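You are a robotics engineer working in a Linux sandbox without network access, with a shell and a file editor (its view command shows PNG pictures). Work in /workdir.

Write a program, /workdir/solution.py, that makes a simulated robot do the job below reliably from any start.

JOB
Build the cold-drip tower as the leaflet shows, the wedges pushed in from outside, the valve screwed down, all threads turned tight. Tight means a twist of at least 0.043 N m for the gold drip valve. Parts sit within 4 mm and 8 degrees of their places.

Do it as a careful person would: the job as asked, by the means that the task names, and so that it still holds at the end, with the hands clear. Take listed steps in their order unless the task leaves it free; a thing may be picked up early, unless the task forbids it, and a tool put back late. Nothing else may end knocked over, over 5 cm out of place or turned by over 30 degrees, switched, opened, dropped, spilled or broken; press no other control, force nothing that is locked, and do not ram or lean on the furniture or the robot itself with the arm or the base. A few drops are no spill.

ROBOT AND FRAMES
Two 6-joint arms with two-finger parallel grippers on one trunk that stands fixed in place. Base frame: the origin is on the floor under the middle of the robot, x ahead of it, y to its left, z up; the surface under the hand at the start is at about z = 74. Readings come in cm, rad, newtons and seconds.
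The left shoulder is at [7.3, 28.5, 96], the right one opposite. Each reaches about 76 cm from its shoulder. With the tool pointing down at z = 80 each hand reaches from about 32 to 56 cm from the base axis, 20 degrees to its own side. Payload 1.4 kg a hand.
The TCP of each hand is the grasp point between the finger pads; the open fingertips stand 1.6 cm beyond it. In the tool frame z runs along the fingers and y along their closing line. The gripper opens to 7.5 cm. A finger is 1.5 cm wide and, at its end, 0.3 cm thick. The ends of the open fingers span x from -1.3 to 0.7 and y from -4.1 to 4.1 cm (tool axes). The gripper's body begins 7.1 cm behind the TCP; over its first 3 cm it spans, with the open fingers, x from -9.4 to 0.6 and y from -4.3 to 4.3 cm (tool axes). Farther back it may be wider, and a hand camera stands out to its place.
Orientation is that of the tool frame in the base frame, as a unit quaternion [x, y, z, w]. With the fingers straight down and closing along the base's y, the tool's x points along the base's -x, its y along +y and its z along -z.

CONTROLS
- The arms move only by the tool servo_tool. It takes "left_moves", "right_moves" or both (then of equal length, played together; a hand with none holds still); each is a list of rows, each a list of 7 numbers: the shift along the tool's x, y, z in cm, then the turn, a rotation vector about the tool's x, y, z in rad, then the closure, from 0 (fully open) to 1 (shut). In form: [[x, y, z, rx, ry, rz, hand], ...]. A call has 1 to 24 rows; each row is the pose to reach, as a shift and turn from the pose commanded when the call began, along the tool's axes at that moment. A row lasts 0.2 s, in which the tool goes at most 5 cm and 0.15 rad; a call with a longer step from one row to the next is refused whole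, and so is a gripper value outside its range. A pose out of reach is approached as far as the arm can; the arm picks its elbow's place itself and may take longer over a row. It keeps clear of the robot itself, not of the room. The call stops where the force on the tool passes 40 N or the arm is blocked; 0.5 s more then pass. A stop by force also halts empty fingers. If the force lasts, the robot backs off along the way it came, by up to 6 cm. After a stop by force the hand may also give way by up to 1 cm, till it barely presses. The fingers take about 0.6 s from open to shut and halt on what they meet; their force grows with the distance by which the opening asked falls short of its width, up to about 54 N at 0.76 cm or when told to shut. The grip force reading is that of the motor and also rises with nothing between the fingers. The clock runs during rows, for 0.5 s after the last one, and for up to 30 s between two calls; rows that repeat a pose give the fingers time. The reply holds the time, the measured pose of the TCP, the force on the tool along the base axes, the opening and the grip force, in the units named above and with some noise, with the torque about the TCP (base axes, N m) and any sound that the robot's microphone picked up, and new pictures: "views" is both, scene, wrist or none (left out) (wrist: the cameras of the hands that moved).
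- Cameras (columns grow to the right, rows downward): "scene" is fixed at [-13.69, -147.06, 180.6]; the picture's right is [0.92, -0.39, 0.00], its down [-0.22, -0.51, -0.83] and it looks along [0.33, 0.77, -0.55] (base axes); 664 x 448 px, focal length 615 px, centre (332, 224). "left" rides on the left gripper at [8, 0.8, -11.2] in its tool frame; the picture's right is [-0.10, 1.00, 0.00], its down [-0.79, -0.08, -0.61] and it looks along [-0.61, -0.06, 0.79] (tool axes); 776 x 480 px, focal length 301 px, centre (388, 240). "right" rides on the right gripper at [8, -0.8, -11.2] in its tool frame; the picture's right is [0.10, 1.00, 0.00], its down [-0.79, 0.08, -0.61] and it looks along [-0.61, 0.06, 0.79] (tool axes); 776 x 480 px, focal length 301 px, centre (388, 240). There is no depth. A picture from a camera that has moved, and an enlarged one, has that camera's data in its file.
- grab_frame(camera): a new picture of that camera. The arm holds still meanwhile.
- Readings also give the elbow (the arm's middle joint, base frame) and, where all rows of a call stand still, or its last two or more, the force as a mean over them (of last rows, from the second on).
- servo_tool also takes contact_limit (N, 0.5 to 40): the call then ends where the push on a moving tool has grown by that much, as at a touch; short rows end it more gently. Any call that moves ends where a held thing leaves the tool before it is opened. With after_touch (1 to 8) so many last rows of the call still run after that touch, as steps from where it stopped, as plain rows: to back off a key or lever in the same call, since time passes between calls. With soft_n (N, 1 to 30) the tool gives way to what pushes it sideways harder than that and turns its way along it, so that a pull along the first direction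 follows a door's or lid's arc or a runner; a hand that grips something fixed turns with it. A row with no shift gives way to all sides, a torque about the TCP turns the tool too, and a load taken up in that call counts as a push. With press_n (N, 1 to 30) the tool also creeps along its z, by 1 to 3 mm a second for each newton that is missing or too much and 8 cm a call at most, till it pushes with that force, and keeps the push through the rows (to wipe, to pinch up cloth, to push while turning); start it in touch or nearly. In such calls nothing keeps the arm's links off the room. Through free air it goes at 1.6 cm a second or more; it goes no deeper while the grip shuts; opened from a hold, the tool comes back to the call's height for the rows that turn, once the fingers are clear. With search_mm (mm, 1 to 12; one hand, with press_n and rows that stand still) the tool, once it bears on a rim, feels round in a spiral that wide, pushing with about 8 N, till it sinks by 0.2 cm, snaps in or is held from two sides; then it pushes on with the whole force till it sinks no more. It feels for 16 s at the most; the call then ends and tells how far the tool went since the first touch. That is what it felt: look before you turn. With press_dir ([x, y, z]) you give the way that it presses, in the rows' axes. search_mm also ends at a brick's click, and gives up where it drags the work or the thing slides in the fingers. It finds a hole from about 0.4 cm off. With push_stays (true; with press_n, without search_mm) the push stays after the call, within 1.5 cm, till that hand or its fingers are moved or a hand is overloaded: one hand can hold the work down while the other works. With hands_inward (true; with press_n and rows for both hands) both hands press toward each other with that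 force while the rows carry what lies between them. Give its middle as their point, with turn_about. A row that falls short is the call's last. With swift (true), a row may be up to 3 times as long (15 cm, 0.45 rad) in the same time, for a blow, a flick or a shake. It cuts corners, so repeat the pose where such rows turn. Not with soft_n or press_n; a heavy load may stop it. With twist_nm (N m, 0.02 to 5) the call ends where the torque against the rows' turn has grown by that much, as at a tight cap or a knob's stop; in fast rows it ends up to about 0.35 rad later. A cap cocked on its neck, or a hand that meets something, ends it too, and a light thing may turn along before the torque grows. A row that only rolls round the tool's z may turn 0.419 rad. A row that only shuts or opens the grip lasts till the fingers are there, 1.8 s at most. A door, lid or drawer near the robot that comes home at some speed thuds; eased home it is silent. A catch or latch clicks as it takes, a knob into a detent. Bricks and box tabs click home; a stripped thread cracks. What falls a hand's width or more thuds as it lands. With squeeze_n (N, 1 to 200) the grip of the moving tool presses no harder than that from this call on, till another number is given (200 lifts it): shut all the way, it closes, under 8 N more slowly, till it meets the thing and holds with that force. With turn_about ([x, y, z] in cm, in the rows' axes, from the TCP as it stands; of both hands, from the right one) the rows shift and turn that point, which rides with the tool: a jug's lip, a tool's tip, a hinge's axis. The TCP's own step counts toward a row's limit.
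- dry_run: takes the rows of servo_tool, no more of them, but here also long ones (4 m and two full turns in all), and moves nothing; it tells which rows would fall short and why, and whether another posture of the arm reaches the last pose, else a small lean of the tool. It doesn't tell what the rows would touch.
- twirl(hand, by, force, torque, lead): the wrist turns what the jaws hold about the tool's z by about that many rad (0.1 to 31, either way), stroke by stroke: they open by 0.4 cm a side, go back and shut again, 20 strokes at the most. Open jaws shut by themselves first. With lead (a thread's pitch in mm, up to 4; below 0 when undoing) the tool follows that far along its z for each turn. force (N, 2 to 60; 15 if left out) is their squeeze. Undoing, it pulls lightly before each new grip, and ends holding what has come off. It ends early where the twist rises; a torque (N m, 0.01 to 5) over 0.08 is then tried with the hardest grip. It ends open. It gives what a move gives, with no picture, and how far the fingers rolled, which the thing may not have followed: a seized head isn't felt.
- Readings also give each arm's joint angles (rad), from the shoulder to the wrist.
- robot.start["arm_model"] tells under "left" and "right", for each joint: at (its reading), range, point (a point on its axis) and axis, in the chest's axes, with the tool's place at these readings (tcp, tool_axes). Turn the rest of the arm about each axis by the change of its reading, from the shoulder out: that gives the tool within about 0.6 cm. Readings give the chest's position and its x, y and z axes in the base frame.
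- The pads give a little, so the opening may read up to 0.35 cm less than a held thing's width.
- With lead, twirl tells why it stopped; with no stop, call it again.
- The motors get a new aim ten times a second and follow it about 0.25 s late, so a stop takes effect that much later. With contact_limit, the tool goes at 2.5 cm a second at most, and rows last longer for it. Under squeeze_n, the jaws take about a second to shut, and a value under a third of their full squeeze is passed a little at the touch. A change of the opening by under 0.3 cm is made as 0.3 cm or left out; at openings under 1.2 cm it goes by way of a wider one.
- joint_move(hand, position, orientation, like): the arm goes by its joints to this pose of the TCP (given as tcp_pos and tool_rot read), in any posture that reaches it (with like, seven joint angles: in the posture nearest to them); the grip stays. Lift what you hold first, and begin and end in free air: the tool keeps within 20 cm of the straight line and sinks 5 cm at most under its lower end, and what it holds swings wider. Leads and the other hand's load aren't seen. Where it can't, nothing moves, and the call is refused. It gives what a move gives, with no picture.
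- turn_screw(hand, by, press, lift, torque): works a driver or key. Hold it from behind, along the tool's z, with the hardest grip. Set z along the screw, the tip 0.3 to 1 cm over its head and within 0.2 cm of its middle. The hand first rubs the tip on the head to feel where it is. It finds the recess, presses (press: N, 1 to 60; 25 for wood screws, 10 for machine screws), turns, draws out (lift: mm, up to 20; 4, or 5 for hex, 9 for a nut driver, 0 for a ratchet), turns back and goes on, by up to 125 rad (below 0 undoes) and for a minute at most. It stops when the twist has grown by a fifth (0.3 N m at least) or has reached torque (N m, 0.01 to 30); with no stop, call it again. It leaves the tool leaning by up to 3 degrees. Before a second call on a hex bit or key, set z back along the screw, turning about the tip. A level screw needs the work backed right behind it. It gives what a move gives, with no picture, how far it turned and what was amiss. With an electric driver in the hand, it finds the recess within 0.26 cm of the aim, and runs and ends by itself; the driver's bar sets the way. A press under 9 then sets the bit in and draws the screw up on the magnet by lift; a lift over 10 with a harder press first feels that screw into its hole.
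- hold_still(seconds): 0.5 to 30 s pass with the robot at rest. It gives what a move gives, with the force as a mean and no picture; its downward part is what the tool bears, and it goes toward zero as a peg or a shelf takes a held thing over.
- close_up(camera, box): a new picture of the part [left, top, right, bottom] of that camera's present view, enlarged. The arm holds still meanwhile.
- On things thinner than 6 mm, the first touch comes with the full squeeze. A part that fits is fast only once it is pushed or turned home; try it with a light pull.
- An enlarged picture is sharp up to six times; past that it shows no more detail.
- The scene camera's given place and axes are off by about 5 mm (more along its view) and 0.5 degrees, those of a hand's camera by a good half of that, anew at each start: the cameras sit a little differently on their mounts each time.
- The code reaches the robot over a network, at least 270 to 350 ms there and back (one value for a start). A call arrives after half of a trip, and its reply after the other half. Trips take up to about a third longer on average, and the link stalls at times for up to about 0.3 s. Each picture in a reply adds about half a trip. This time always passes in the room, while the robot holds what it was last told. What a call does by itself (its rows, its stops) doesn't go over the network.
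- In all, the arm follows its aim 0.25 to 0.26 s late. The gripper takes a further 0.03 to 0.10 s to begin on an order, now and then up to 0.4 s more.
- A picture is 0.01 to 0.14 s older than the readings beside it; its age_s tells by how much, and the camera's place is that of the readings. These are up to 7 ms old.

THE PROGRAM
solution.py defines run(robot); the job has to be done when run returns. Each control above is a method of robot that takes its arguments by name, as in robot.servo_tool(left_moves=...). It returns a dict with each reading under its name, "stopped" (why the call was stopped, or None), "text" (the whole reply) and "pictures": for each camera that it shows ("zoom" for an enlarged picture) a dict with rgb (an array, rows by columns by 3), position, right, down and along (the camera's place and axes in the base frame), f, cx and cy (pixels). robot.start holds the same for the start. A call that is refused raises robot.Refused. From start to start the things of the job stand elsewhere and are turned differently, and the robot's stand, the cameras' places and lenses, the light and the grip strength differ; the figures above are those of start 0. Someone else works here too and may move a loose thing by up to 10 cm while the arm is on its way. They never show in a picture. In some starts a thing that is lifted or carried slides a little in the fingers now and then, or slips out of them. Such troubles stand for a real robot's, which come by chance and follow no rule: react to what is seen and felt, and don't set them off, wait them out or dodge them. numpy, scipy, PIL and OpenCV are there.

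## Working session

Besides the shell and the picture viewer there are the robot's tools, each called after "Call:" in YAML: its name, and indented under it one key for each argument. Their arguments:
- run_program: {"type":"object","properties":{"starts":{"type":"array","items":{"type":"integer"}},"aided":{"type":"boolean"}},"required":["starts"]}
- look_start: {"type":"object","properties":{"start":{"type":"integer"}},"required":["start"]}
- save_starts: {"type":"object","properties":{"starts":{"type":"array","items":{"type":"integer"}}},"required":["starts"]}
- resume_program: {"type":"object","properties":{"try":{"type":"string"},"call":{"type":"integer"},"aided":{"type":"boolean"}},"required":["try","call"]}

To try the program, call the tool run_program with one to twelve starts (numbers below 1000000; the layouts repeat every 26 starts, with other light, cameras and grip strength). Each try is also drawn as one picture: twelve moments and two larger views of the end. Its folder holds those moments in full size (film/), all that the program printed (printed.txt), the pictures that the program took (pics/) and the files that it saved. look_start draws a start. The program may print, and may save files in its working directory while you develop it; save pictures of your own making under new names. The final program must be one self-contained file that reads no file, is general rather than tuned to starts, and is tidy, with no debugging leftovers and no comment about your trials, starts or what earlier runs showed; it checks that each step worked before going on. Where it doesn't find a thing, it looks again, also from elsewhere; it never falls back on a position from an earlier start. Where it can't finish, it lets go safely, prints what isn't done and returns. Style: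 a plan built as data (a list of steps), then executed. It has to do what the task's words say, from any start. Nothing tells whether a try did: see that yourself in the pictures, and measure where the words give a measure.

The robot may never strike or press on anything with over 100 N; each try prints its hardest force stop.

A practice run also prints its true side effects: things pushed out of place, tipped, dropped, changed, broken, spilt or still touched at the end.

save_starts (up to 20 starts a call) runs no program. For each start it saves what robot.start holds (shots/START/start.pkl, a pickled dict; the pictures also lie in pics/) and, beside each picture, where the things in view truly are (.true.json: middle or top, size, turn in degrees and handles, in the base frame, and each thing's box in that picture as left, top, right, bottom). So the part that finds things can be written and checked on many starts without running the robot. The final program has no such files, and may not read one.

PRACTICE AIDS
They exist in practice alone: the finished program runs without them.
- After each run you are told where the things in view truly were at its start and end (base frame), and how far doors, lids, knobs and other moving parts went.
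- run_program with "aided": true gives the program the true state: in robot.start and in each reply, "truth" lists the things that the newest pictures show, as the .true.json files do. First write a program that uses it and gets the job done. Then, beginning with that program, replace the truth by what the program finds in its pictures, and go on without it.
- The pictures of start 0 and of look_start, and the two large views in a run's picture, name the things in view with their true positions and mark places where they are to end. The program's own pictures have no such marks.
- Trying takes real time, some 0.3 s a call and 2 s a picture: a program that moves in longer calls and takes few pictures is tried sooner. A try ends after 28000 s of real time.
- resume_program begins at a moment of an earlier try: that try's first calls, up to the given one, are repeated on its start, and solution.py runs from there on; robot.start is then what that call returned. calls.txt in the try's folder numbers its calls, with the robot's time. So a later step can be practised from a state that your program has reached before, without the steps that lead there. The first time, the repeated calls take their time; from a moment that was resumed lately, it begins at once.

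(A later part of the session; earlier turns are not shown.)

Call:
run_program:
  starts: [29,35,43,52,53,54,55,57,58,60,61,63]

```text
start 29: the program ran to its end; ended at 2390 s after 1437 calls; force stops 0; side effects: none; picture: runs/040_start29/film.png
truly, at the start (base frame, cm): walnut tower base middle [41.9, -13.9, 75.0], turned 87.0 degrees; walnut upright middle [55.2, 17.3, 86.3], turned -90.0 degrees; bamboo wedge middle [27.0, -11.3, 74.9], turned -16.0 degrees; walnut upright middle [55.3, 8.3, 86.3], turned -90.0 degrees; bamboo wedge middle [53.8, -17.5, 74.9], turned 14.0 degrees; short walnut shelf middle [24.7, 7.0, 75.8], turned -120.0 degrees; long walnut shelf middle [36.7, 16.1, 75.7], turned -82.0 degrees; gold drip dish middle [29.7, -39.2, 74.7], turned -103.0 degrees; small glass carafe middle [24.0, -59.0, 77.1], turned 49.0 degrees; white carafe collar middle [46.7, -62.6, 74.9], turned 111.0 degrees; short brewing glass middle [35.8, -48.7, 76.6], turned 93.0 degrees; steel tea basket middle [24.5, -24.6, 76.3], turned 177.0 degrees; white drip spreader middle [59.1, -44.5, 75.0], turned -30.0 degrees; tall blue water glass middle [60.3, -57.7, 77.7], turned -112.0 degrees; round walnut lid middle [47.5, -37.1, 74.8], turned -54.0 degrees; gold drip valve middle [55.4, -30.4, 74.8], turned -136.0 degrees
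truly, at the end (base frame, cm): walnut tower base middle [33.1, -7.7, 75.0], turned -160.0 degrees; walnut upright middle [26.3, -10.1, 86.3], turned -160.0 degrees; bamboo wedge middle [25.8, -10.3, 97.1], turned -161.0 degrees; walnut upright middle [39.9, -5.2, 86.3], turned -160.0 degrees; bamboo wedge middle [40.3, -5.1, 97.1], turned 20.0 degrees; short walnut shelf middle [33.1, -7.7, 86.2], turned 20.0 degrees; long walnut shelf middle [33.1, -7.7, 95.6], turned -160.0 degrees; gold drip dish middle [33.0, -7.8, 76.2], turned -52.0 degrees; small glass carafe middle [33.1, -7.8, 79.0], turned 129.0 degrees; white carafe collar middle [33.1, -7.9, 82.1], turned -168.0 degrees; short brewing glass middle [33.0, -7.8, 86.9], turned -37.0 degrees; steel tea basket middle [33.1, -7.8, 88.1], turned 151.0 degrees; white drip spreader middle [33.0, -7.9, 90.8], turned 19.0 degrees; tall blue water glass middle [33.0, -7.6, 97.4], turned -153.0 degrees; round walnut lid middle [33.1, -7.6, 101.3], turned 161.0 degrees; gold drip valve middle [33.0, -7.6, 99.6], turned 154.0 degrees
second wedge: the wedge is not where it was

start 35: the program ran to its end; ended at 1551 s after 957 calls; force stops 0; side effects: none; picture: runs/040_start35/film.png
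truly, at the start (base frame, cm): walnut tower base middle [31.9, 5.2, 75.0], turned -167.0 degrees; walnut upright middle [46.0, 38.3, 86.3], turned -81.0 degrees; bamboo wedge middle [17.3, 9.8, 74.9], turned 111.0 degrees; walnut upright middle [47.4, 29.4, 86.3], turned -81.0 degrees; bamboo wedge middle [28.1, -5.3, 74.9], turned 7.0 degrees; short walnut shelf middle [24.5, 27.9, 75.8], turned -98.0 degrees; long walnut shelf middle [33.4, 26.7, 75.8], turned -98.0 degrees; gold drip dish middle [22.5, -20.3, 74.7], turned -19.0 degrees; small glass carafe middle [40.2, -31.1, 77.1], turned -129.0 degrees; white carafe collar middle [30.9, -11.1, 74.9], turned -155.0 degrees; short brewing glass middle [51.3, -15.9, 76.6], turned -56.0 degrees; steel tea basket middle [54.8, -29.2, 76.3], turned 26.0 degrees; white drip spreader middle [42.5, -8.3, 75.0], turned 176.0 degrees; tall blue water glass middle [35.0, -49.7, 77.7], turned -6.0 degrees; round walnut lid middle [32.6, -22.8, 74.8], turned -84.0 degrees; gold drip valve middle [21.9, -43.1, 74.8], turned 178.0 degrees
truly, at the end (base frame, cm): walnut tower base middle [31.8, 5.3, 75.0], turned -167.0 degrees; walnut upright middle [24.8, 3.8, 86.3], turned -167.0 degrees; bamboo wedge middle [17.9, 13.3, 74.9], turned 108.0 degrees; walnut upright middle [38.9, 6.9, 86.3], turned -167.0 degrees; bamboo wedge middle [28.1, -5.3, 74.9], turned 7.0 degrees; short walnut shelf middle [31.8, 5.4, 86.2], turned -167.0 degrees; long walnut shelf middle [31.8, 5.3, 95.6], turned -167.0 degrees; gold drip dish middle [31.7, 5.3, 76.2], turned -141.0 degrees; small glass carafe middle [31.6, 5.3, 79.0], turned 33.0 degrees; short brewing glass middle [31.9, 5.3, 86.9], turned -104.0 degrees; steel tea basket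 middle [31.9, 5.3, 88.1], turned 24.0 degrees; white drip spreader middle [31.8, 5.3, 90.8], turned -142.0 degrees; tall blue water glass middle [35.0, -49.7, 77.7], turned -6.0 degrees; round walnut lid middle [32.6, -22.8, 74.8], turned -84.0 degrees; gold drip valve middle [21.9, -43.1, 74.8], turned 178.0 degrees; beech shelf rest middle [29.0, 27.3, 74.6], turned -98.0 degrees
second upright: the wedge has been moved
collar: the collar is not where it was
basket: the wedge has been moved
first wedge: no hand can bring the wedge to its place
first wedge: no hand can bring the wedge to its place
first wedge: no hand can bring the wedge to its place
first wedge: no hand can bring the wedge to its place
first wedge: no hand can bring the wedge to its place
first wedge: no hand can bring the wedge to its place
first wedge: no hand can bring the wedge to its place
Not done: first wedge, press the first wedge home, second wedge, press the second wedge home, blue glass, lid, valve, screw the valve down, see to the first wedge, see to the second wedge

start 43: the program ran to its end; ended at 2101 s after 1299 calls; force stops 0; side effects: none; picture: runs/040_start43/film.png
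truly, at the start (base frame, cm): walnut tower base middle [38.7, -11.0, 75.0], turned -172.0 degrees; walnut upright middle [63.3, 31.7, 86.3], turned -96.0 degrees; bamboo wedge middle [35.9, 11.4, 74.9], turned 154.0 degrees; walnut upright middle [62.4, 22.8, 86.3], turned -96.0 degrees; bamboo wedge middle [44.4, 8.4, 74.9], turned -69.0 degrees; short walnut shelf middle [24.8, 7.2, 75.3], turned -107.0 degrees; long walnut shelf middle [45.3, 30.8, 74.6], turned 131.0 degrees; gold drip dish middle [39.1, -40.6, 74.7], turned -78.0 degrees; small glass carafe middle [29.1, -41.0, 77.1], turned 160.0 degrees; white carafe collar middle [65.3, -42.8, 74.9], turned -134.0 degrees; short brewing glass middle [29.4, -25.4, 76.6], turned 59.0 degrees; steel tea basket middle [53.4, -24.6, 76.3], turned -50.0 degrees; white drip spreader middle [40.1, -51.3, 75.0], turned 27.0 degrees; tall blue water glass middle [43.8, -24.7, 77.7], turned -155.0 degrees; round walnut lid middle [58.0, -52.1, 74.8], turned -137.0 degrees; gold drip valve middle [38.3, -32.7, 74.8], turned -141.0 degrees
truly, at the end (base frame, cm): walnut tower base middle [34.7, -5.8, 75.0], turned 90.0 degrees; walnut upright middle [34.7, 1.4, 86.3], turned -90.0 degrees; bamboo wedge middle [34.6, 2.1, 97.1], turned 93.0 degrees; walnut upright middle [34.7, -13.0, 86.3], turned -90.0 degrees; bamboo wedge middle [34.7, -13.4, 97.1], turned -92.0 degrees; short walnut shelf middle [34.7, -5.7, 86.2], turned -90.0 degrees; long walnut shelf middle [34.7, -5.7, 95.6], turned 90.0 degrees; gold drip dish middle [34.6, -5.8, 76.2], turned -152.0 degrees; small glass carafe middle [34.6, -5.9, 79.0], turned 117.0 degrees; white carafe collar middle [34.6, -5.9, 82.1], turned -120.0 degrees; short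 brewing glass middle [34.6, -5.6, 86.9], turned 59.0 degrees; steel tea basket middle [34.6, -5.6, 88.1], turned 40.0 degrees; white drip spreader middle [34.5, -5.5, 90.8], turned 133.0 degrees; tall blue water glass middle [34.6, -5.8, 97.4], turned 86.0 degrees; round walnut lid middle [34.6, -5.9, 101.3], turned 161.0 degrees; gold drip valve middle [34.6, -5.8, 99.6], turned 97.0 degrees

start 52: the program ran to its end; ended at 2967 s after 1864 calls; force stops 0; side effects: none; picture: runs/040_start52/film.png
truly, at the start (base frame, cm): walnut tower base middle [41.1, -10.5, 75.0], turned -86.0 degrees; walnut upright middle [51.2, 18.8, 86.3], turned -83.0 degrees; bamboo wedge middle [30.2, 1.9, 74.9], turned -21.0 degrees; walnut upright middle [52.2, 9.9, 86.3], turned -83.0 degrees; bamboo wedge middle [28.6, -9.2, 74.9], turned -147.0 degrees; short walnut shelf middle [29.6, 19.9, 75.8], turned -99.0 degrees; long walnut shelf middle [38.5, 18.5, 75.8], turned -99.0 degrees; gold drip dish middle [27.1, -26.9, 74.7], turned -69.0 degrees; small glass carafe middle [58.2, -38.7, 77.1], turned 125.0 degrees; white carafe collar middle [43.8, -56.0, 74.9], turned -94.0 degrees; short brewing glass middle [58.2, -18.3, 76.6], turned 128.0 degrees; steel tea basket middle [23.1, -36.3, 76.3], turned -24.0 degrees; white drip spreader middle [47.8, -38.4, 75.0], turned -154.0 degrees; tall blue water glass middle [47.4, -28.7, 77.7], turned -14.0 degrees; round walnut lid middle [26.1, -46.2, 74.8], turned -21.0 degrees; gold drip valve middle [38.3, -31.4, 74.8], turned -129.0 degrees
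truly, at the end (base frame, cm): walnut tower base middle [36.4, -11.6, 75.0], turned -136.0 degrees; walnut upright middle [31.2, -16.5, 86.3], turned -135.0 degrees; bamboo wedge middle [41.8, -6.3, 97.1], turned 44.0 degrees; walnut upright middle [41.6, -6.6, 86.3], turned -136.0 degrees; bamboo wedge middle [30.9, -16.8, 97.1], turned -134.0 degrees; short walnut shelf middle [36.4, -11.5, 86.2], turned -136.0 degrees; long walnut shelf middle [36.4, -11.5, 95.6], turned -136.0 degrees; short brewing glass middle [36.3, -11.5, 86.9], turned 158.0 degrees; steel tea basket middle [36.2, -11.4, 88.1], turned 66.0 degrees; white drip spreader middle [36.3, -11.4, 90.8], turned -110.0 degrees; tall blue water glass middle [36.3, -11.5, 97.4], turned 80.0 degrees; round walnut lid middle [36.3, -11.4, 101.3], turned 172.0 degrees; gold drip valve middle [36.3, -11.5, 99.6], turned -60.0 degrees; beech valve rest middle [48.6, -49.0, 78.1], turned -90.0 degrees; beech shelf rest middle [34.0, 19.2, 74.6], turned -99.0 degrees
short shelf: the short shelf does not go into its place

start 53: the program ran to its end; ended at 2163 s after 1269 calls; force stops 0; side effects: none; picture: runs/040_start53/film.png
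truly, at the start (base frame, cm): walnut tower base middle [32.1, -15.5, 75.0], turned -179.0 degrees; walnut upright middle [59.0, 23.0, 86.3], turned -83.0 degrees; bamboo wedge middle [29.9, -27.2, 74.9], turned 36.0 degrees; walnut upright middle [60.1, 14.1, 86.3], turned -83.0 degrees; bamboo wedge middle [37.7, -42.6, 74.9], turned -123.0 degrees; short walnut shelf middle [28.5, 24.4, 75.6], turned -97.0 degrees; long walnut shelf middle [29.4, 1.0, 74.6], turned 161.0 degrees; gold drip dish middle [37.9, -33.1, 74.7], turned -64.0 degrees; small glass carafe middle [23.7, -46.7, 77.1], turned 171.0 degrees; white carafe collar middle [28.5, -58.1, 74.9], turned -112.0 degrees; short brewing glass middle [50.7, -21.6, 76.6], turned -37.0 degrees; steel tea basket middle [55.9, -33.4, 76.3], turned 91.0 degrees; white drip spreader middle [56.6, -43.3, 75.0], turned 107.0 degrees; tall blue water glass middle [51.3, 1.0, 77.7], turned 73.0 degrees; round walnut lid middle [47.7, -32.1, 74.8], turned 99.0 degrees; gold drip valve middle [40.5, -55.1, 74.8], turned -11.0 degrees
truly, at the end (base frame, cm): walnut tower base middle [32.1, -15.5, 75.0], turned -179.0 degrees; walnut upright middle [24.9, -15.6, 86.3], turned -179.0 degrees; bamboo wedge middle [39.7, -15.4, 97.1], turned 2.0 degrees; walnut upright middle [39.2, -15.4, 86.3], turned -179.0 degrees; bamboo wedge middle [24.3, -15.6, 97.1], turned 179.0 degrees; short walnut shelf middle [32.0, -15.5, 86.2], turned -179.0 degrees; long walnut shelf middle [32.0, -15.5, 95.6], turned 1.0 degrees; gold drip dish middle [32.0, -15.6, 76.2], turned -48.0 degrees; small glass carafe middle [31.9, -15.7, 79.0], turned -157.0 degrees; white carafe collar middle [31.8, -15.7, 82.1], turned -50.0 degrees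; short brewing glass middle [32.0, -15.6, 86.9], turned 129.0 degrees; steel tea basket middle [32.0, -15.6, 88.1], turned 96.0 degrees; white drip spreader middle [31.9, -15.6, 90.8], turned 152.0 degrees; tall blue water glass middle [31.9, -15.6, 97.4], turned -64.0 degrees; round walnut lid middle [32.0, -15.6, 101.3], turned 38.0 degrees; gold drip valve middle [31.9, -15.6, 99.6], turned 39.0 degrees

start 54: the program ran to its end; ended at 2998 s after 1895 calls; force stops 0; side effects: none; picture: runs/040_start54/film.png
truly, at the start (base frame, cm): walnut tower base middle [44.8, -5.4, 75.0], turned 23.0 degrees; walnut upright middle [58.3, 18.5, 86.3], turned -91.0 degrees; bamboo wedge middle [52.1, -32.8, 74.9], turned 133.0 degrees; walnut upright middle [58.2, 9.5, 86.3], turned -91.0 degrees; bamboo wedge middle [49.9, -17.9, 74.9], turned 27.0 degrees; short walnut shelf middle [27.8, -4.4, 74.6], turned 88.0 degrees; long walnut shelf middle [36.3, 27.9, 75.3], turned -111.0 degrees; gold drip dish middle [30.0, -26.1, 74.7], turned -76.0 degrees; small glass carafe middle [51.4, -54.5, 77.1], turned -5.0 degrees; white carafe collar middle [29.7, -42.9, 74.9], turned 146.0 degrees; short brewing glass middle [39.2, -23.5, 76.6], turned -161.0 degrees; steel tea basket middle [38.4, -39.0, 76.3], turned -90.0 degrees; white drip spreader middle [49.3, -40.7, 75.0], turned 99.0 degrees; tall blue water glass middle [59.7, -23.8, 77.7], turned 91.0 degrees; round walnut lid middle [60.2, -50.4, 74.8], turned 98.0 degrees; gold drip valve middle [62.6, -42.6, 75.3], turned -171.0 degrees
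truly, at the end (base frame, cm): walnut tower base middle [35.3, -5.7, 75.0], turned -10.0 degrees; walnut upright middle [42.4, -6.9, 86.3], turned 170.0 degrees; bamboo wedge middle [27.7, -4.3, 97.1], turned 170.0 degrees; walnut upright middle [28.2, -4.4, 86.3], turned 170.0 degrees; bamboo wedge middle [42.8, -6.9, 97.1], turned -10.0 degrees; short walnut shelf middle [35.3, -5.7, 86.2], turned -10.0 degrees; long walnut shelf middle [35.3, -5.6, 95.6], turned 170.0 degrees; gold drip dish middle [35.2, -5.7, 76.2], turned 109.0 degrees; small glass carafe middle [35.3, -5.8, 79.0], turned -152.0 degrees; white carafe collar middle [35.3, -5.7, 82.1], turned -160.0 degrees; short brewing glass middle [35.2, -5.7, 86.9], turned 174.0 degrees; steel tea basket middle [35.2, -5.7, 88.1], turned -27.0 degrees; white drip spreader middle [35.2, -5.9, 90.8], turned 175.0 degrees; tall blue water glass middle [35.3, -5.7, 97.4], turned -10.0 degrees; round walnut lid middle [35.4, -5.7, 101.3], turned 16.0 degrees; gold drip valve middle [35.3, -5.7, 99.6], turned 82.0 degrees
valve: the valve does not go into its place
valve: the valve does not go into its place
valve: the valve is not to be seen in the fingers
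valve: the valve has slipped
valve: the valve is not where it was

start 55: the program ran to its end; ended at 2346 s after 1461 calls; force stops 0; side effects: none; picture: runs/040_start55/film.png
truly, at the start (base frame, cm): walnut tower base middle [41.9, -13.9, 75.0], turned 87.0 degrees; walnut upright middle [55.2, 17.3, 86.3], turned -90.0 degrees; bamboo wedge middle [27.0, -11.3, 74.9], turned -16.0 degrees; walnut upright middle [55.3, 8.3, 86.3], turned -90.0 degrees; bamboo wedge middle [53.8, -17.5, 74.9], turned 14.0 degrees; short walnut shelf middle [24.7, 7.0, 75.8], turned -120.0 degrees; long walnut shelf middle [36.7, 16.1, 75.7], turned -82.0 degrees; gold drip dish middle [29.7, -39.2, 74.7], turned -103.0 degrees; small glass carafe middle [24.0, -59.0, 77.1], turned 49.0 degrees; white carafe collar middle [46.7, -62.6, 74.9], turned 111.0 degrees; short brewing glass middle [35.8, -48.7, 76.6], turned 93.0 degrees; steel tea basket middle [24.5, -24.6, 76.3], turned 177.0 degrees; white drip spreader middle [59.1, -44.5, 75.0], turned -30.0 degrees; tall blue water glass middle [60.3, -57.7, 77.7], turned -112.0 degrees; round walnut lid middle [47.5, -37.1, 74.8], turned -54.0 degrees; gold drip valve middle [55.4, -30.4, 74.8], turned -136.0 degrees
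truly, at the end (base frame, cm): walnut tower base middle [32.2, -9.0, 75.0], turned -170.0 degrees; walnut upright middle [25.1, -10.2, 86.3], turned -170.0 degrees; bamboo wedge middle [39.7, -7.7, 97.1], turned 9.0 degrees; walnut upright middle [39.3, -7.8, 86.3], turned -170.0 degrees; bamboo wedge middle [24.7, -10.3, 97.1], turned -170.0 degrees; short walnut shelf middle [32.1, -9.0, 86.2], turned -170.0 degrees; long walnut shelf middle [32.2, -9.0, 95.6], turned -171.0 degrees; gold drip dish middle [32.1, -9.1, 76.2], turned -19.0 degrees; short brewing glass middle [32.1, -9.0, 86.9], turned -47.0 degrees; steel tea basket middle [32.0, -8.9, 88.1], turned 142.0 degrees; white drip spreader middle [31.9, -8.9, 90.8], turned 25.0 degrees; tall blue water glass middle [32.1, -9.1, 97.4], turned 45.0 degrees; round walnut lid middle [32.1, -9.1, 101.3], turned 44.0 degrees; gold drip valve middle [32.1, -9.1, 99.6], turned -9.0 degrees; beech valve rest middle [48.6, -54.0, 78.1], turned -90.0 degrees
set the base: the wedge is not where it was
short shelf: the basket has been moved

start 57: the program ran to its end; ended at 2436 s after 1381 calls; force stops 0; side effects: none; picture: runs/040_start57/film.png
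truly, at the start (base frame, cm): walnut tower base middle [47.6, -22.0, 75.0], turned -90.0 degrees; walnut upright middle [64.2, 13.9, 86.3], turned -114.0 degrees; bamboo wedge middle [58.0, -21.1, 74.9], turned -76.0 degrees; walnut upright middle [60.5, 5.7, 86.3], turned -114.0 degrees; bamboo wedge middle [38.4, -7.6, 74.9], turned -75.0 degrees; short walnut shelf middle [33.5, 7.5, 75.8], turned -93.0 degrees; long walnut shelf middle [43.4, 28.2, 74.6], turned 21.0 degrees; gold drip dish middle [38.8, -40.2, 74.7], turned 146.0 degrees; small glass carafe middle [34.4, -54.8, 77.1], turned 45.0 degrees; white carafe collar middle [42.4, -52.7, 74.9], turned -163.0 degrees; short brewing glass middle [26.2, -34.6, 76.6], turned 105.0 degrees; steel tea basket middle [32.4, -20.4, 76.3], turned -152.0 degrees; white drip spreader middle [61.4, -31.0, 75.0], turned -115.0 degrees; tall blue water glass middle [47.5, -72.6, 77.7], turned 76.0 degrees; round walnut lid middle [52.6, -39.8, 74.8], turned 21.0 degrees; gold drip valve middle [65.5, -54.7, 74.8], turned -16.0 degrees
truly, at the end (base frame, cm): walnut tower base middle [33.5, -8.5, 75.0], turned -179.0 degrees; walnut upright middle [40.7, -8.4, 86.3], turned -179.0 degrees; bamboo wedge middle [41.2, -8.4, 97.1], turned 1.0 degrees; walnut upright middle [26.3, -8.7, 86.3], turned -179.0 degrees; bamboo wedge middle [25.7, -8.7, 97.1], turned -179.0 degrees; short walnut shelf middle [33.4, -8.5, 86.2], turned -179.0 degrees; long walnut shelf middle [33.4, -8.5, 95.6], turned 1.0 degrees; gold drip dish middle [33.5, -8.6, 76.2], turned 163.0 degrees; small glass carafe middle [33.5, -8.8, 79.0], turned -87.0 degrees; white carafe collar middle [33.6, -8.9, 82.1], turned -129.0 degrees;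 short brewing glass middle [33.4, -8.6, 86.9], turned -179.0 degrees; steel tea basket middle [33.5, -8.6, 88.1], turned 117.0 degrees; white drip spreader middle [33.5, -8.6, 90.8], turned -103.0 degrees; tall blue water glass middle [33.3, -8.4, 97.4], turned 27.0 degrees; round walnut lid middle [33.4, -8.5, 101.3], turned -104.0 degrees; gold drip valve middle [33.3, -8.4, 99.6], turned 51.0 degrees
set the base: the base is not where it was
set the base: the brewing glass has been moved

start 58: the program ran to its end; ended at 2390 s after 1518 calls; force stops 0; side effects: none; picture: runs/040_start58/film.png
truly, at the start (base frame, cm): walnut tower base middle [65.4, 11.7, 75.0], turned -88.0 degrees; walnut upright middle [58.2, 40.6, 86.3], turned -93.0 degrees; bamboo wedge middle [43.6, -13.1, 74.9], turned -64.0 degrees; walnut upright middle [57.8, 31.6, 86.3], turned -93.0 degrees; bamboo wedge middle [55.9, 17.4, 74.9], turned -88.0 degrees; short walnut shelf middle [35.9, 43.3, 75.2], turned 80.0 degrees; long walnut shelf middle [38.1, 12.5, 74.6], turned 64.0 degrees; gold drip dish middle [35.7, -3.4, 74.7], turned 171.0 degrees; small glass carafe middle [38.4, -22.3, 77.1], turned -42.0 degrees; white carafe collar middle [48.4, -23.6, 74.9], turned 173.0 degrees; short brewing glass middle [52.1, 0.3, 76.6], turned -86.0 degrees; steel tea basket middle [50.9, -32.7, 76.3], turned -78.0 degrees; white drip spreader middle [52.0, -14.7, 75.0], turned 130.0 degrees; tall blue water glass middle [68.2, -29.4, 77.7], turned 103.0 degrees; round walnut lid middle [69.2, -20.1, 74.8], turned -60.0 degrees; gold drip valve middle [49.9, -44.4, 74.8], turned -145.0 degrees
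truly, at the end (base frame, cm): walnut tower base middle [36.0, 12.0, 75.0], turned -91.0 degrees; walnut upright middle [36.1, 19.2, 86.3], turned -91.0 degrees; bamboo wedge middle [36.1, 19.7, 97.1], turned 88.0 degrees; walnut upright middle [36.0, 4.8, 86.3], turned -91.0 degrees; bamboo wedge middle [35.9, 4.3, 97.1], turned -90.0 degrees; short walnut shelf middle [36.0, 12.0, 86.2], turned -91.0 degrees; long walnut shelf middle [36.1, 12.0, 95.6], turned 89.0 degrees; gold drip dish middle [35.9, 11.9, 76.2], turned -37.0 degrees; small glass carafe middle [35.8, 11.9, 79.0], turned 19.0 degrees; white carafe collar middle [35.7, 12.0, 82.1], turned 75.0 degrees; short brewing glass middle [35.9, 12.0, 86.9], turned -131.0 degrees; steel tea basket middle [35.9, 12.1, 88.1], turned 13.0 degrees; white drip spreader middle [35.9, 12.1, 90.8], turned 175.0 degrees; tall blue water glass middle [36.0, 12.1, 97.4], turned 34.0 degrees; round walnut lid middle [36.0, 12.0, 101.3], turned -142.0 degrees; gold drip valve middle [36.0, 12.1, 99.6], turned 129.0 degrees
collar: the collar is not where it was
collar: the collar does not sit in its place

start 60: the program ran to its end; ended at 2450 s after 1474 calls; force stops 0; side effects: none; picture: runs/040_start60/film.png
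truly, at the start (base frame, cm): walnut tower base middle [59.7, 5.9, 75.0], turned -119.0 degrees; walnut upright middle [71.8, 41.2, 86.3], turned -90.0 degrees; bamboo wedge middle [42.3, 5.8, 74.9], turned -161.0 degrees; walnut upright middle [71.7, 32.2, 86.3], turned -90.0 degrees; bamboo wedge middle [41.3, -28.8, 74.9], turned 81.0 degrees; short walnut shelf middle [35.2, 30.5, 75.8], turned 101.0 degrees; long walnut shelf middle [47.4, 33.6, 75.8], turned 80.0 degrees; gold drip dish middle [35.5, -4.9, 74.7], turned -180.0 degrees; small glass carafe middle [38.8, -44.9, 77.1], turned -132.0 degrees; white carafe collar middle [49.8, -27.9, 74.9], turned -25.0 degrees; short brewing glass middle [32.5, -29.2, 76.6], turned 22.0 degrees; steel tea basket middle [59.8, -17.0, 76.3], turned 162.0 degrees; white drip spreader middle [50.3, -39.1, 75.0], turned 116.0 degrees; tall blue water glass middle [50.4, -48.6, 77.7], turned -66.0 degrees; round walnut lid middle [68.0, -12.2, 74.8], turned -97.0 degrees; gold drip valve middle [45.7, -9.4, 74.8], turned 147.0 degrees
truly, at the end (base frame, cm): walnut tower base middle [38.1, -1.7, 75.0], turned -110.0 degrees; walnut upright middle [40.6, 5.1, 86.3], turned -110.0 degrees; bamboo wedge middle [40.7, 5.5, 97.1], turned 70.0 degrees; walnut upright middle [35.6, -8.4, 86.3], turned -110.0 degrees; bamboo wedge middle [35.4, -8.8, 97.1], turned -112.0 degrees; short walnut shelf middle [38.1, -1.6, 86.2], turned -110.0 degrees; long walnut shelf middle [38.1, -1.6, 95.6], turned -110.0 degrees; short brewing glass middle [38.1, -1.7, 86.9], turned -88.0 degrees; steel tea basket middle [38.1, -1.8, 88.1], turned -143.0 degrees; white drip spreader middle [38.0, -1.9, 90.8], turned -160.0 degrees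; tall blue water glass middle [37.9, -1.7, 97.4], turned -138.0 degrees; round walnut lid middle [38.0, -1.7, 101.3], turned 163.0 degrees; gold drip valve middle [37.9, -1.7, 99.6], turned 100.0 degrees; beech shelf rest middle [41.2, 32.9, 74.6], turned -91.0 degrees

start 61: the program ran to its end; ended at 1640 s after 1015 calls; force stops 0; side effects: none; picture: runs/040_start61/film.png
truly, at the start (base frame, cm): walnut tower base middle [31.9, 5.2, 75.0], turned -167.0 degrees; walnut upright middle [46.0, 38.3, 86.3], turned -81.0 degrees; walnut upright middle [47.4, 29.4, 86.3], turned -81.0 degrees; bamboo wedge middle [28.1, -5.3, 74.9], turned 7.0 degrees; short walnut shelf middle [24.5, 27.9, 75.8], turned -98.0 degrees; long walnut shelf middle [33.4, 26.7, 75.8], turned -98.0 degrees; gold drip dish middle [22.5, -20.3, 74.7], turned -19.0 degrees; small glass carafe middle [40.2, -31.1, 77.1], turned -129.0 degrees; white carafe collar middle [30.9, -11.1, 74.9], turned -155.0 degrees; short brewing glass middle [51.3, -15.9, 76.6], turned -56.0 degrees; steel tea basket middle [54.8, -29.2, 76.3], turned 26.0 degrees; white drip spreader middle [42.5, -8.3, 75.0], turned 176.0 degrees; tall blue water glass middle [35.0, -49.7, 77.7], turned -6.0 degrees; round walnut lid middle [32.6, -22.8, 74.8], turned -84.0 degrees; gold drip valve middle [21.9, -43.1, 74.8], turned 178.0 degrees; beech shelf rest middle [29.0, 27.3, 74.6], turned -98.0 degrees
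truly, at the end (base frame, cm): walnut tower base middle [31.9, 5.2, 75.0], turned -167.0 degrees; walnut upright middle [24.8, 3.6, 86.3], turned -167.0 degrees; bamboo wedge middle [18.0, 13.2, 74.9], turned 112.0 degrees; walnut upright middle [38.9, 6.8, 86.3], turned -167.0 degrees; bamboo wedge middle [24.4, 3.5, 97.1], turned -167.0 degrees; short walnut shelf middle [31.9, 5.2, 86.2], turned -167.0 degrees; long walnut shelf middle [31.9, 5.2, 95.6], turned -167.0 degrees; gold drip dish middle [31.9, 5.3, 76.2], turned -140.0 degrees; small glass carafe middle [31.8, 5.3, 79.0], turned 32.0 degrees; white carafe collar middle [31.8, 5.2, 82.1], turned 97.0 degrees; short brewing glass middle [31.9, 5.3, 86.9], turned -58.0 degrees; steel tea basket middle [31.8, 5.3, 88.1], turned 40.0 degrees; white drip spreader middle [31.8, 5.4, 90.8], turned 175.0 degrees; tall blue water glass middle [35.0, -49.7, 77.7], turned -6.0 degrees; round walnut lid middle [32.6, -22.8, 74.8], turned -84.0 degrees; gold drip valve middle [21.9, -43.1, 74.8], turned 178.0 degrees
second wedge: the wedge is not where it was
second wedge: the wedge is not where it was
second wedge: the wedge is not where it was
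second wedge: no hand can bring the wedge to its place
second wedge: no hand can bring the wedge to its place
second wedge: no hand can bring the wedge to its place
second wedge: no hand can bring the wedge to its place
Not done: second wedge, press the second wedge home, blue glass, lid, valve, screw the valve down, see to the first wedge, see to the second wedge

start 63: the program ran to its end; ended at 2064 s after 1359 calls; force stops 0; side effects: none; picture: runs/040_start63/film.png
truly, at the start (base frame, cm): walnut tower base middle [61.3, -2.2, 75.0], turned -88.0 degrees; walnut upright middle [57.6, 31.3, 86.3], turned -82.0 degrees; bamboo wedge middle [30.7, -7.1, 74.9], turned 131.0 degrees; walnut upright middle [58.8, 22.4, 86.3], turned -82.0 degrees; bamboo wedge middle [54.5, -33.7, 74.9], turned -75.0 degrees; short walnut shelf middle [34.1, 18.6, 75.6], turned -115.0 degrees; long walnut shelf middle [47.6, 20.0, 75.8], turned -90.0 degrees; gold drip dish middle [43.3, -27.7, 74.7], turned -107.0 degrees; small glass carafe middle [60.9, -52.8, 77.1], turned -131.0 degrees; white carafe collar middle [39.0, -52.6, 74.9], turned 70.0 degrees; short brewing glass middle [56.5, -25.8, 76.6], turned -138.0 degrees; steel tea basket middle [48.6, -12.1, 76.3], turned -150.0 degrees; white drip spreader middle [48.2, -44.3, 75.0], turned 13.0 degrees; tall blue water glass middle [67.3, -42.7, 77.7], turned 46.0 degrees; round walnut lid middle [80.0, -28.3, 74.8], turned -97.0 degrees; gold drip valve middle [29.7, -41.3, 74.8], turned -148.0 degrees
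truly, at the end (base frame, cm): walnut tower base middle [37.1, -5.9, 75.0], turned -120.0 degrees; walnut upright middle [33.5, -12.1, 86.3], turned -120.0 degrees; bamboo wedge middle [33.3, -12.5, 97.1], turned -120.0 degrees; walnut upright middle [40.7, 0.3, 86.3], turned -120.0 degrees; bamboo wedge middle [40.9, 0.7, 97.1], turned 60.0 degrees; short walnut shelf middle [37.1, -5.9, 86.2], turned -120.0 degrees; long walnut shelf middle [37.1, -5.9, 95.6], turned 60.0 degrees; gold drip dish middle [37.0, -6.0, 76.2], turned -31.0 degrees; small glass carafe middle [37.0, -6.1, 79.0], turned -173.0 degrees; white carafe collar middle [37.0, -6.1, 82.1], turned -4.0 degrees; short brewing glass middle [37.0, -5.9, 86.9], turned 116.0 degrees; steel tea basket middle [37.0, -5.8, 88.1], turned -134.0 degrees; white drip spreader middle [37.0, -5.9, 90.8], turned 88.0 degrees; tall blue water glass middle [37.1, -5.9, 97.4], turned 76.0 degrees; round walnut lid middle [80.0, -28.3, 74.8], turned -97.0 degrees; gold drip valve middle [29.7, -41.3, 74.8], turned -148.0 degrees
dish: the collar has been moved
spreader: the wedge has been moved
long shelf: the long shelf has slipped
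long shelf: the long shelf has slipped
long shelf: the long shelf has slipped
lid: no hand can bring the lid to its place
lid: no hand can bring the lid to its place
lid: no hand can bring the lid to its place
lid: no hand can bring the lid to its place
lid: no hand can bring the lid to its place
lid: no hand can bring the lid to its place
lid: no hand can bring the lid to its place
Not done: lid, valve, screw the valve down, see to the first wedge, see to the second wedge
```

```bash
cd /workdir && cat src/72_dragging.py && for s in 35 61 63; do echo == $s; grep -E "TROUBLE|ERROR|DRAG|dragged|!!" runs/040_start$s/log.txt | cut -c1-220 | head -30; done
```

```text
# ---------------------------------------------------------------- drawing in what cannot be taken

OUT_OF_REACH = 10.0
TIP = both_fingers([(0.65, 0.276, 1.6), (-0.42, 0.276, 1.6)], 0.0)
Rake = namedtuple('Rake', 'point setbacks push')
Rake.__doc__ = "A point of a part, how far behind it a corner of the shut fingers may be set, and the push that keeps it in a hollow."
RAKES = {'lid': Rake((0, 0, 1.9), (0.1,), 5.0), 'collar': Rake((0, 0, 2.05), (0.0,), 3.0), 'dish': Rake((0, 0, 1.65), (0.0,), 4.0),
         'wedge': Rake((-0.8, 0, 0.45), (1.6, 2.0, 2.5, 3.0), 0.0), 'spreader': Rake((0, 0, 0.75), (1.3, 1.8, 2.3), 0.0)}


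def least_taking_cost(world, thing, where, things):
    return min(taking_costs(arm, thing, where, things).min() for arm in world.arms)


def corner_down():
    """Tool poses whose lowest point, a square corner of the shut fingers, is at the origin."""
    angles = itertools.product(range(0, 360, 15), (15, 30, 42, 52, 60, 66), (0, 30, -30, 55, -55, 72, -72))
    axes = np.array([tool_axes(heading * DEG, tilt * DEG) @ turn(Z * roll * DEG) for heading, tilt, roll in angles])
    return np.array([pose(-min(TIP @ rotation.T, key=lambda corner: corner[2]), rotation) for rotation in axes])


def free_shifts(world, thing):
    """Straight ways along the table that are free for a thing."""
    things, start = obstacles(world, thing), thing.pose
    least = min(room_at(thing.shape, start, things) - 0.1, 1.0)
    for angle in np.arange(24) * 15 * DEG:
        for distance in np.arange(1, 11):
            shift = distance * turn(Z * angle) @ X
            if room_at(thing.shape, shifted(start, shift), things) < least or not world.within(thing.corners + shift, 1.0):
                break
            if distance in (4, 7, 10):
                yield shift


def plan_drag(world, thing, most_strain):
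    """The arm, the tool's pose and the shift of the best way to drag a thing toward where it can be taken, if there is one."""
    things, rake, corners, options = obstacles(world, thing), RAKES[thing.kind], corner_down(), [(np.inf,)]
    shifts = [(least_taking_cost(world, thing, shifted(thing.pose, 0.7 * shift), {}) + np.linalg.norm(shift) / 10
               + least_taking_cost(world, thing, shifted(thing.pose, shift), things), shift) for shift in free_shifts(world, thing)]
    shifts = sorted((option for option in shifts if option[0] < 6 * TOO_COSTLY), key=lambda option: option[0])[:8]
    for (cost, shift), setback, arm in itertools.product(shifts, rake.setbacks, world.arms):
        tools = pose(carry(thing.pose, rake.point) - setback * unit(shift)) @ corners
        way = shift + unit(shift) * max(setback - 1, 0)
        joints = arm.solve(np.stack([tools, backed(tools, STANDOFF), pose(way / 2) @ tools, pose(way) @ tools], 1))
        margin = arm.margin(joints).min(1)
        usable = np.flatnonzero(margin > 0)
        if len(usable):
            usable = usable[Space(arm, {thing: thing.pose}, 0.0).clearance(joints[usable, 0]) > 0.4]
        if len(usable):
            room = Space(arm, things, 0.0).clearance(joints[usable], 2.5, wary=True).reshape(len(usable), -1).min(1)
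            strains = strain_of(arm, tools[usable], room, margin[usable])
            totals = np.where(strains < most_strain, cost + strains + 2 * (setback + tools[usable, 2, 2]), np.inf)
            options.append((totals.min(), arm, tools[usable[totals.argmin()]], way))
    return min(options, key=lambda option: option[0])[1:]


def find_along(world, camera, thing, way):
    """Finds a thing that may have stayed behind anywhere on its way to its believed place."""
    view = world.picture(camera, np.vstack([thing.surroundings(), thing.surroundings() - way]))
    spread = resting_doubt(thing.kind, thing.pose, 1.2, 0.5)
    fits = [world.fit(view, thing.shape, start, spread, thing)[0]
            for share in np.linspace(0, 1, 5) for start in readings(thing.kind, shifted(thing.pose, -share * way))]
    found = max(fits, key=lambda fit: fit.support * fit.share).pose
    thing.local = resting(thing.kind, *carry(found, thing.shape.middle)[:2], yaw_of(found))
    thing.loosen(spread / 4)
    sight(world, camera, thing)


def drag(thing, arm, tool, shift):
    """Sets the shut fingers' end into a hollow of a thing, or behind it, and pulls it along the table."""
    reach_for(arm, thing, Grasp(inverse(thing.pose) @ tool, 0.0, 0.0), 0.0)
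    start = arm.pose
    try:
        arm.bear_down(RAKES[thing.kind].push)
        arm.glide(shifted(arm.pose, shift), 2.0, free=False)
    finally:
        arm.bear_down(0.0)
    way = difference(arm.pose, start)[:3] * (1, 1, 0)
    thing.local = shifted(thing.local, way)
    arm.glide(shifted(arm.pose, 3 * Z), 3.0, free=False)
    back_away(arm, least=7)
    arm.grip(FULL_OPENING)
    find_along(arm.world, arm.camera, thing, way)


def draw_in(world, thing, things, most_strain=1.5 * TOO_COSTLY):
    """Drags a low part until a hand can take it from among some things; tells whether it was dragged."""
    drags = 0
    while drags < 4 and thing.kind in RAKES and least_taking_cost(world, thing, thing.pose, things) > OUT_OF_REACH:
        way = plan_drag(world, thing, most_strain)
        if not way:
            break
        drag(thing, *way)
        drags += 1
    return drags > 0
== 35
 162  214.4 DRAG wedge left [17.61  9.62 74.88] tool z [-0.76 -0.2  -0.62] shift [2.3  3.98 0.  ]
 186  269.7   dragged to [18.16 13.16 74.89] -70.58
 267  442.6 TROUBLE the wedge has been moved
 508  823.1 TROUBLE the collar is not where it was
 756 1201.8 TROUBLE the wedge has been moved
 948 1465.0 TROUBLE no hand can bring the wedge to its place
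 950 1501.4 TROUBLE no hand can bring the wedge to its place
 950 1501.4 TROUBLE no hand can bring the wedge to its place
 950 1501.4 TROUBLE no hand can bring the wedge to its place
 950 1501.4 TROUBLE no hand can bring the wedge to its place
 950 1501.4 TROUBLE no hand can bring the wedge to its place
 950 1501.4 TROUBLE no hand can bring the wedge to its place
== 61
 196  225.1 DRAG wedge left [17.03  9.95 74.89] tool z [-0.76 -0.2  -0.62] shift [2.3  3.98 0.  ]
 220  279.3   dragged to [17.8  13.33 74.89] -67.45
 919 1426.9 TROUBLE the wedge is not where it was
 959 1490.4 TROUBLE the wedge is not where it was
 969 1532.0 TROUBLE the wedge is not where it was
1008 1541.8 TROUBLE no hand can bring the wedge to its place
1010 1599.5 TROUBLE no hand can bring the wedge to its place
1010 1599.5 TROUBLE no hand can bring the wedge to its place
1010 1599.5 TROUBLE no hand can bring the wedge to its place
== 63
 408  562.1 TROUBLE the collar has been moved
 856 1216.5 TROUBLE the wedge has been moved
 953 1356.0 TROUBLE the long shelf has slipped
 981 1418.2 TROUBLE the long shelf has slipped
1012 1492.8 TROUBLE the long shelf has slipped
1346 2022.5 TROUBLE no hand can bring the lid to its place
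1350 2033.6 TROUBLE no hand can bring the lid to its place
1351 2036.8 TROUBLE no hand can bring the lid to its place
1351 2036.8 TROUBLE no hand can bring the lid to its place
1351 2036.8 TROUBLE no hand can bring the lid to its place
1351 2036.8 TROUBLE no hand can bring the lid to its place
1351 2036.8 TROUBLE no hand can bring the lid to its place
```

```bash
cd /workdir && cat src/52_grasps.py
```

```text
# ---------------------------------------------------------------- ways to hold the parts, and their seats

Grasp = namedtuple('Grasp', 'tool width cost spare rough', defaults=(1.5, False))
Grasp.__doc__ = """The tool's pose in a part's frame, the part's width there, a penalty, and how much wider the fingers open.
A rough grasp may turn the part, and only serves to bring it to a better spot."""
PAD = np.array([0.1, 0, 1.0])
TILTS, BACK_TILTS = (-15, 0, 10, 20, 30, 38, 45, 50), (-42, -28)
STANDOFF, HOVER, KNOB_OPENING = 5.0, 1.2, 5.0


def pinch(point, heading, tilt, width, cost=0.0):
    axes = tool_axes(heading * DEG, tilt * DEG)
    return Grasp(pose(point - axes @ PAD, axes), width, cost)


def pinches(lowest, width, tilts=BACK_TILTS + TILTS, x=0.0, headings=(0,), cost=0.0):
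    """Grasps whose fingertips come down to a height on the part; those that show it from aside are preferred."""
    return [pinch((x, 0, lowest + 0.6 * np.cos(tilt * DEG) + 0.55 * np.sin(abs(tilt) * DEG)), heading, tilt, width,
                  cost + abs(tilt - 25) / 100) for tilt in tilts for heading in headings]


def slot_pinches(lowest, width, tilts, x, cost=0.0):
    """Grasps along a board with one fingertip in a slot."""
    return [grasp._replace(spare=0.8) for grasp in pinches(lowest, width, tilts, x, (90, -90), cost)]


GRASPS = {
    'base': slot_pinches(0.7, 2.63, TILTS[1:7], x=9.19),
    'upright': [pinch((0, 0, height), 90, tilt, 1.2, tilt / 100)
                for height, tilt in ((19.5, 10), (19, 25), (17.5, 40), (16, 55), (14, 70), (13, 85))],
    'short shelf': pinches(0.25, 5.8, (0, 4, 8), x=-4.5) + pinches(0.25, 5.8, (20, 35, 45), x=-3.0)
    + pinches(0.3, 5.8, (47, 50), x=-8.3, cost=0.5) + slot_pinches(0.35, 4.42, (10, 22, 35), x=4.32, cost=2.0),
    'long shelf': pinches(0.25, 5.8, TILTS[:7]) + pinches(0.25, 5.8, TILTS[1:7], x=-3.5, cost=0.3)
    + slot_pinches(0.45, 4.42, (22,), x=4.32, cost=3.0),
    'wedge': pinches(0.3, 1.6, x=-1.0) + pinches(0.7, 1.6, TILTS[1:7], x=-1.4, headings=(180,), cost=0.6)
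    + pinches(1.0, 2.0, TILTS[1:7], x=-1.0, headings=(90, -90), cost=3.0)
    + [grasp._replace(rough=True) for grasp in pinches(0.9, 2.05, (-42, -28, -14, 0, 20, 38, 50), -1.0, range(0, 360, 20), 5.0)],
    'dish': pinches(0.62, 5.8),
    'carafe': pinches(2.3, 5.0),
    'collar': pinches(0.7, 4.8),
    'brewing glass': pinches(3.4, 5.6, TILTS + (60,)),
    'basket': pinches(3.9, 5.6, TILTS + (60,)),
    'spreader': pinches(0.65, 1.56),
    'blue glass': pinches(4.2, 5.6, TILTS + (60,)),
    'lid': pinches(0.8, 5.6),
    'valve': [pinch(KNOB * Z, 0, tilt, 2.6) for tilt in (60, 72, 84, 96, 108, 120, 130, -45, -60, -75, -90)],
}
CLAMPS = pinches(0.95, 3.2, TILTS[1:] + (60,), x=-0.4, headings=(90, -90))
TALL = ('upright', 'carafe', 'brewing glass', 'blue glass')
SQUEEZES = {'base': 60, 'upright': 35, 'short shelf': 45, 'long shelf': 45}

UPRIGHTS = ('first upright', 'second upright')
Seat = namedtuple('Seat', 'name kind on local gates way short', defaults=(Z, 0.0))
Seat.__doc__ = """A part's place: its pose in the frames of the parts it sits on, and the way out of it.  Each gate is a
distance along that way where the fit gets narrower, with the error that may be left there; short is where it is let go."""


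def seat_pose(seat, poses, out=0.0):
    """The pose of a part some way out of its seat; poses maps the names of the parts in place to their poses."""
    local = seat.local @ pose(out * seat.way)
    if seat.on == UPRIGHTS:
        a, b = (carry(poses[name], local[:3, 3]) for name in UPRIGHTS)
        return pose((a + b) / 2, turn(Z * np.arctan2(b[1] - a[1], b[0] - a[0])))
    if len(seat.on) == 2:
        shelf, post = (poses[name] for name in seat.on)
        local = shifted(local, carry(inverse(shelf) @ post, (UPPER_SHOULDER + 1.6) * Z) * (1, 1, 0))
    return poses[seat.on[0]] @ local if seat.on else local


def on_table(kind, x, y, yaw):
    where = resting(kind, x, y, yaw)
    where[2, 3] = TABLE if kind != 'valve' else where[2, 3]
    return Seat('the table', kind, (), where, ((0.3, 0.4),), where[2, :3])


def turns_of(kind):
    """The turns about its own axis that leave a part as it was."""
    count = 24 if SHAPES[kind].round else KINDS[kind].turns
    return np.array([flat_pose(0, 0, 2 * np.pi * i / count, 0) for i in range(count)])


def opening_for(grasp, letting_go=False):
    return min(grasp.width + (0.8 if letting_go else grasp.spare), FULL_OPENING)


def backed(tools, distance):
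    return tools @ pose(-distance * Z)


def blinded(arm, tools):
    """Whether the robot's deck hides the goal from a hand's camera on its way to these tool poses."""
    goals = tools[..., :3, 3]
    rays = (backed(tools, 10.0) @ arm.camera.local)[..., :3, 3] - goals
    share = (DECK.high[2] - goals[..., 2]) / np.maximum(rays[..., 2], 0.1)
    return (share > 0) & (share < 1) & (goals[..., 0] + share * rays[..., 0] < DECK.high[0] + 0.8)


def strain_of(arm, tools, room, margin):
    """What tool poses cost for little room, little margin in the joints, a blocked view and likeness to poses that went wrong."""
    snags = sum(np.exp(-(((tools - snag)[..., :3, :] * (2, 2, 2, 0.15)) ** 2).sum((-1, -2))) for snag in arm.snags)
    return 6 * np.exp(-np.maximum(room, -1) / 0.35) + 4 * np.exp(-np.maximum(margin, -0.2) / 0.06) + 3 * snags + 12 * blinded(arm, tools)


def grasp_costs(arm, kind, grasps, stations, things, letting_go=False, exact=False):
    """What each grasp and turn costs for a part that passes some poses and is taken or left at the first of them.

    things maps obstacles to their poses."""
    tools = np.array(stations) @ (turns_of(kind) @ np.array([grasp.tool for grasp in grasps])[:, None])[:, :, None]
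    joints = arm.solve(np.concatenate([tools, backed(tools[:, :, :1], STANDOFF / 2), backed(tools[:, :, :1], STANDOFF)], 2))
    margin, room = arm.margin(joints).min(2), np.full(tools.shape[:2], -1.0)
    for i, grasp in enumerate(grasps):
        possible = margin[i] > -0.05
        if possible.any() and not (exact and grasp.rough):
            space = Space(arm, things, opening_for(grasp, letting_go))
            room[i, possible] = space.clearance(joints[i, possible], 2.5, wary=True).reshape(possible.sum(), -1).min(1)
    return strain_of(arm, tools[:, :, 0], room, margin) + [[grasp.cost / 2] for grasp in grasps]


def taking_costs(arm, thing, where, things):
    return grasp_costs(arm, thing.kind, GRASPS[thing.kind], [where, shifted(where, 3 * Z)], things)


def giving_costs(arm, seat, poses, things, grasps=None):
    stations = [seat_pose(seat, poses, out) for out in np.linspace(seat.short, seat.gates[0][0] + 0.5, 3)]
    stations.append(shifted(stations[-1], HOVER * Z))
    return grasp_costs(arm, seat.kind, grasps or GRASPS[seat.kind], stations, things, letting_go=True, exact=bool(seat.on))


def clamping_costs(arm, wedge, things):
    return grasp_costs(arm, 'wedge', CLAMPS, [wedge], things)[:, 0]


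def best_stroke(arms, valve, things):
    """The cost, the arm, the grasp and the angle of the best way to turn the knob of a valve at a pose."""
    options, step = [], 10
    for arm, tilt in itertools.product(arms, (10, 20, 30, 40, 50, 60)):
        grasps = pinches(7.45, 2.6, [tilt], headings=range(0, -480, -step))
        tools = valve @ np.array([grasp.tool for grasp in grasps])
        joints = arm.solve(np.array([tools, pose(0.8 * Z) @ tools, backed(tools, 3.0)]))
        margin = arm.margin(joints).min(0)
        fine = margin > 0.1
        if fine.any():
            fine[fine] = Space(arm, things, KNOB_OPENING).clearance(joints[0, fine]) > 1.5
        for first in range(360 // step):
            span = max(np.cumprod(fine[first:first + 13]).sum() - 1, 0) * step
            options.append((240 / (span + 10) + tilt / 60 - min(margin[first], 0.4), arm, grasps[first], span * DEG))
    return min(options, key=lambda option: option[0])


Move = namedtuple('Move', 'cost arm grasp turn')
TOO_COSTLY = 7.0


def best_move(arms, kind, taking, giving):
    """The best arm, grasp and turn to take a part with, from each arm's costs at the two ends."""
    totals = np.array([a.min(1) + b.min(1) for a, b in zip(taking, giving)])
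    side, grasp = np.unravel_index(totals.argmin(), totals.shape)
    return Move(totals.min(), arms[side], GRASPS[kind][grasp], turns_of(kind)[taking[side][grasp].argmin()])


SEATS = {seat.name: seat for seat in (
    Seat('first upright', 'upright', ('base',), pose((-SLOT_AT, 0, 0.4)), ((1.6, 0.07),)),
    Seat('second upright', 'upright', ('base',), pose((SLOT_AT, 0, 0.4)), ((1.6, 0.07),)),
    Seat('dish', 'dish', ('base',), pose(1.55 * Z), ((0.45, 0.09),)),
    Seat('carafe', 'carafe', ('dish',), pose(0.4 * Z), ((1.1, 0.12),)),
    Seat('collar', 'collar', ('carafe',), pose(5.4 * Z), ((0.8, 0.07),)),
    Seat('short shelf', 'short shelf', UPRIGHTS, pose(LOWER_SHOULDER * Z), ((12.6, 0.09), (9.5, 0.1))),
    Seat('brewing glass', 'brewing glass', ('short shelf',), pose(-1.4 * Z), ((2.6, 0.15),)),
    Seat('basket', 'basket', ('brewing glass',), pose(1.46 * Z), ((3.84, 0.25), (1.04, 0.12))),
    Seat('spreader', 'spreader', ('basket',), pose(4.05 * Z), ((0.65, 0.12),)),
    Seat('long shelf', 'long shelf', UPRIGHTS, pose(UPPER_SHOULDER * Z), ((3.1, 0.09),)),
    Seat('first wedge', 'wedge', ('long shelf', 'first upright'), flat_pose(-0.6, 0, 0, 1.28), ((2.4, 0.07),), -X, 1.0),
    Seat('second wedge', 'wedge', ('long shelf', 'second upright'), flat_pose(0.6, 0, np.pi, 1.28), ((2.4, 0.07),), -X, 1.0),
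    Seat('blue glass', 'blue glass', ('long shelf',), pose(-1.4 * Z), ((2.6, 0.15),)),
    Seat('lid', 'lid', ('blue glass',), pose(6.78 * Z), ((0.72, 0.06),)),
    Seat('valve', 'valve', ('lid',), pose(-5.18 * Z), ((6.95, 0.1),), Z, 0.25),
)}
```

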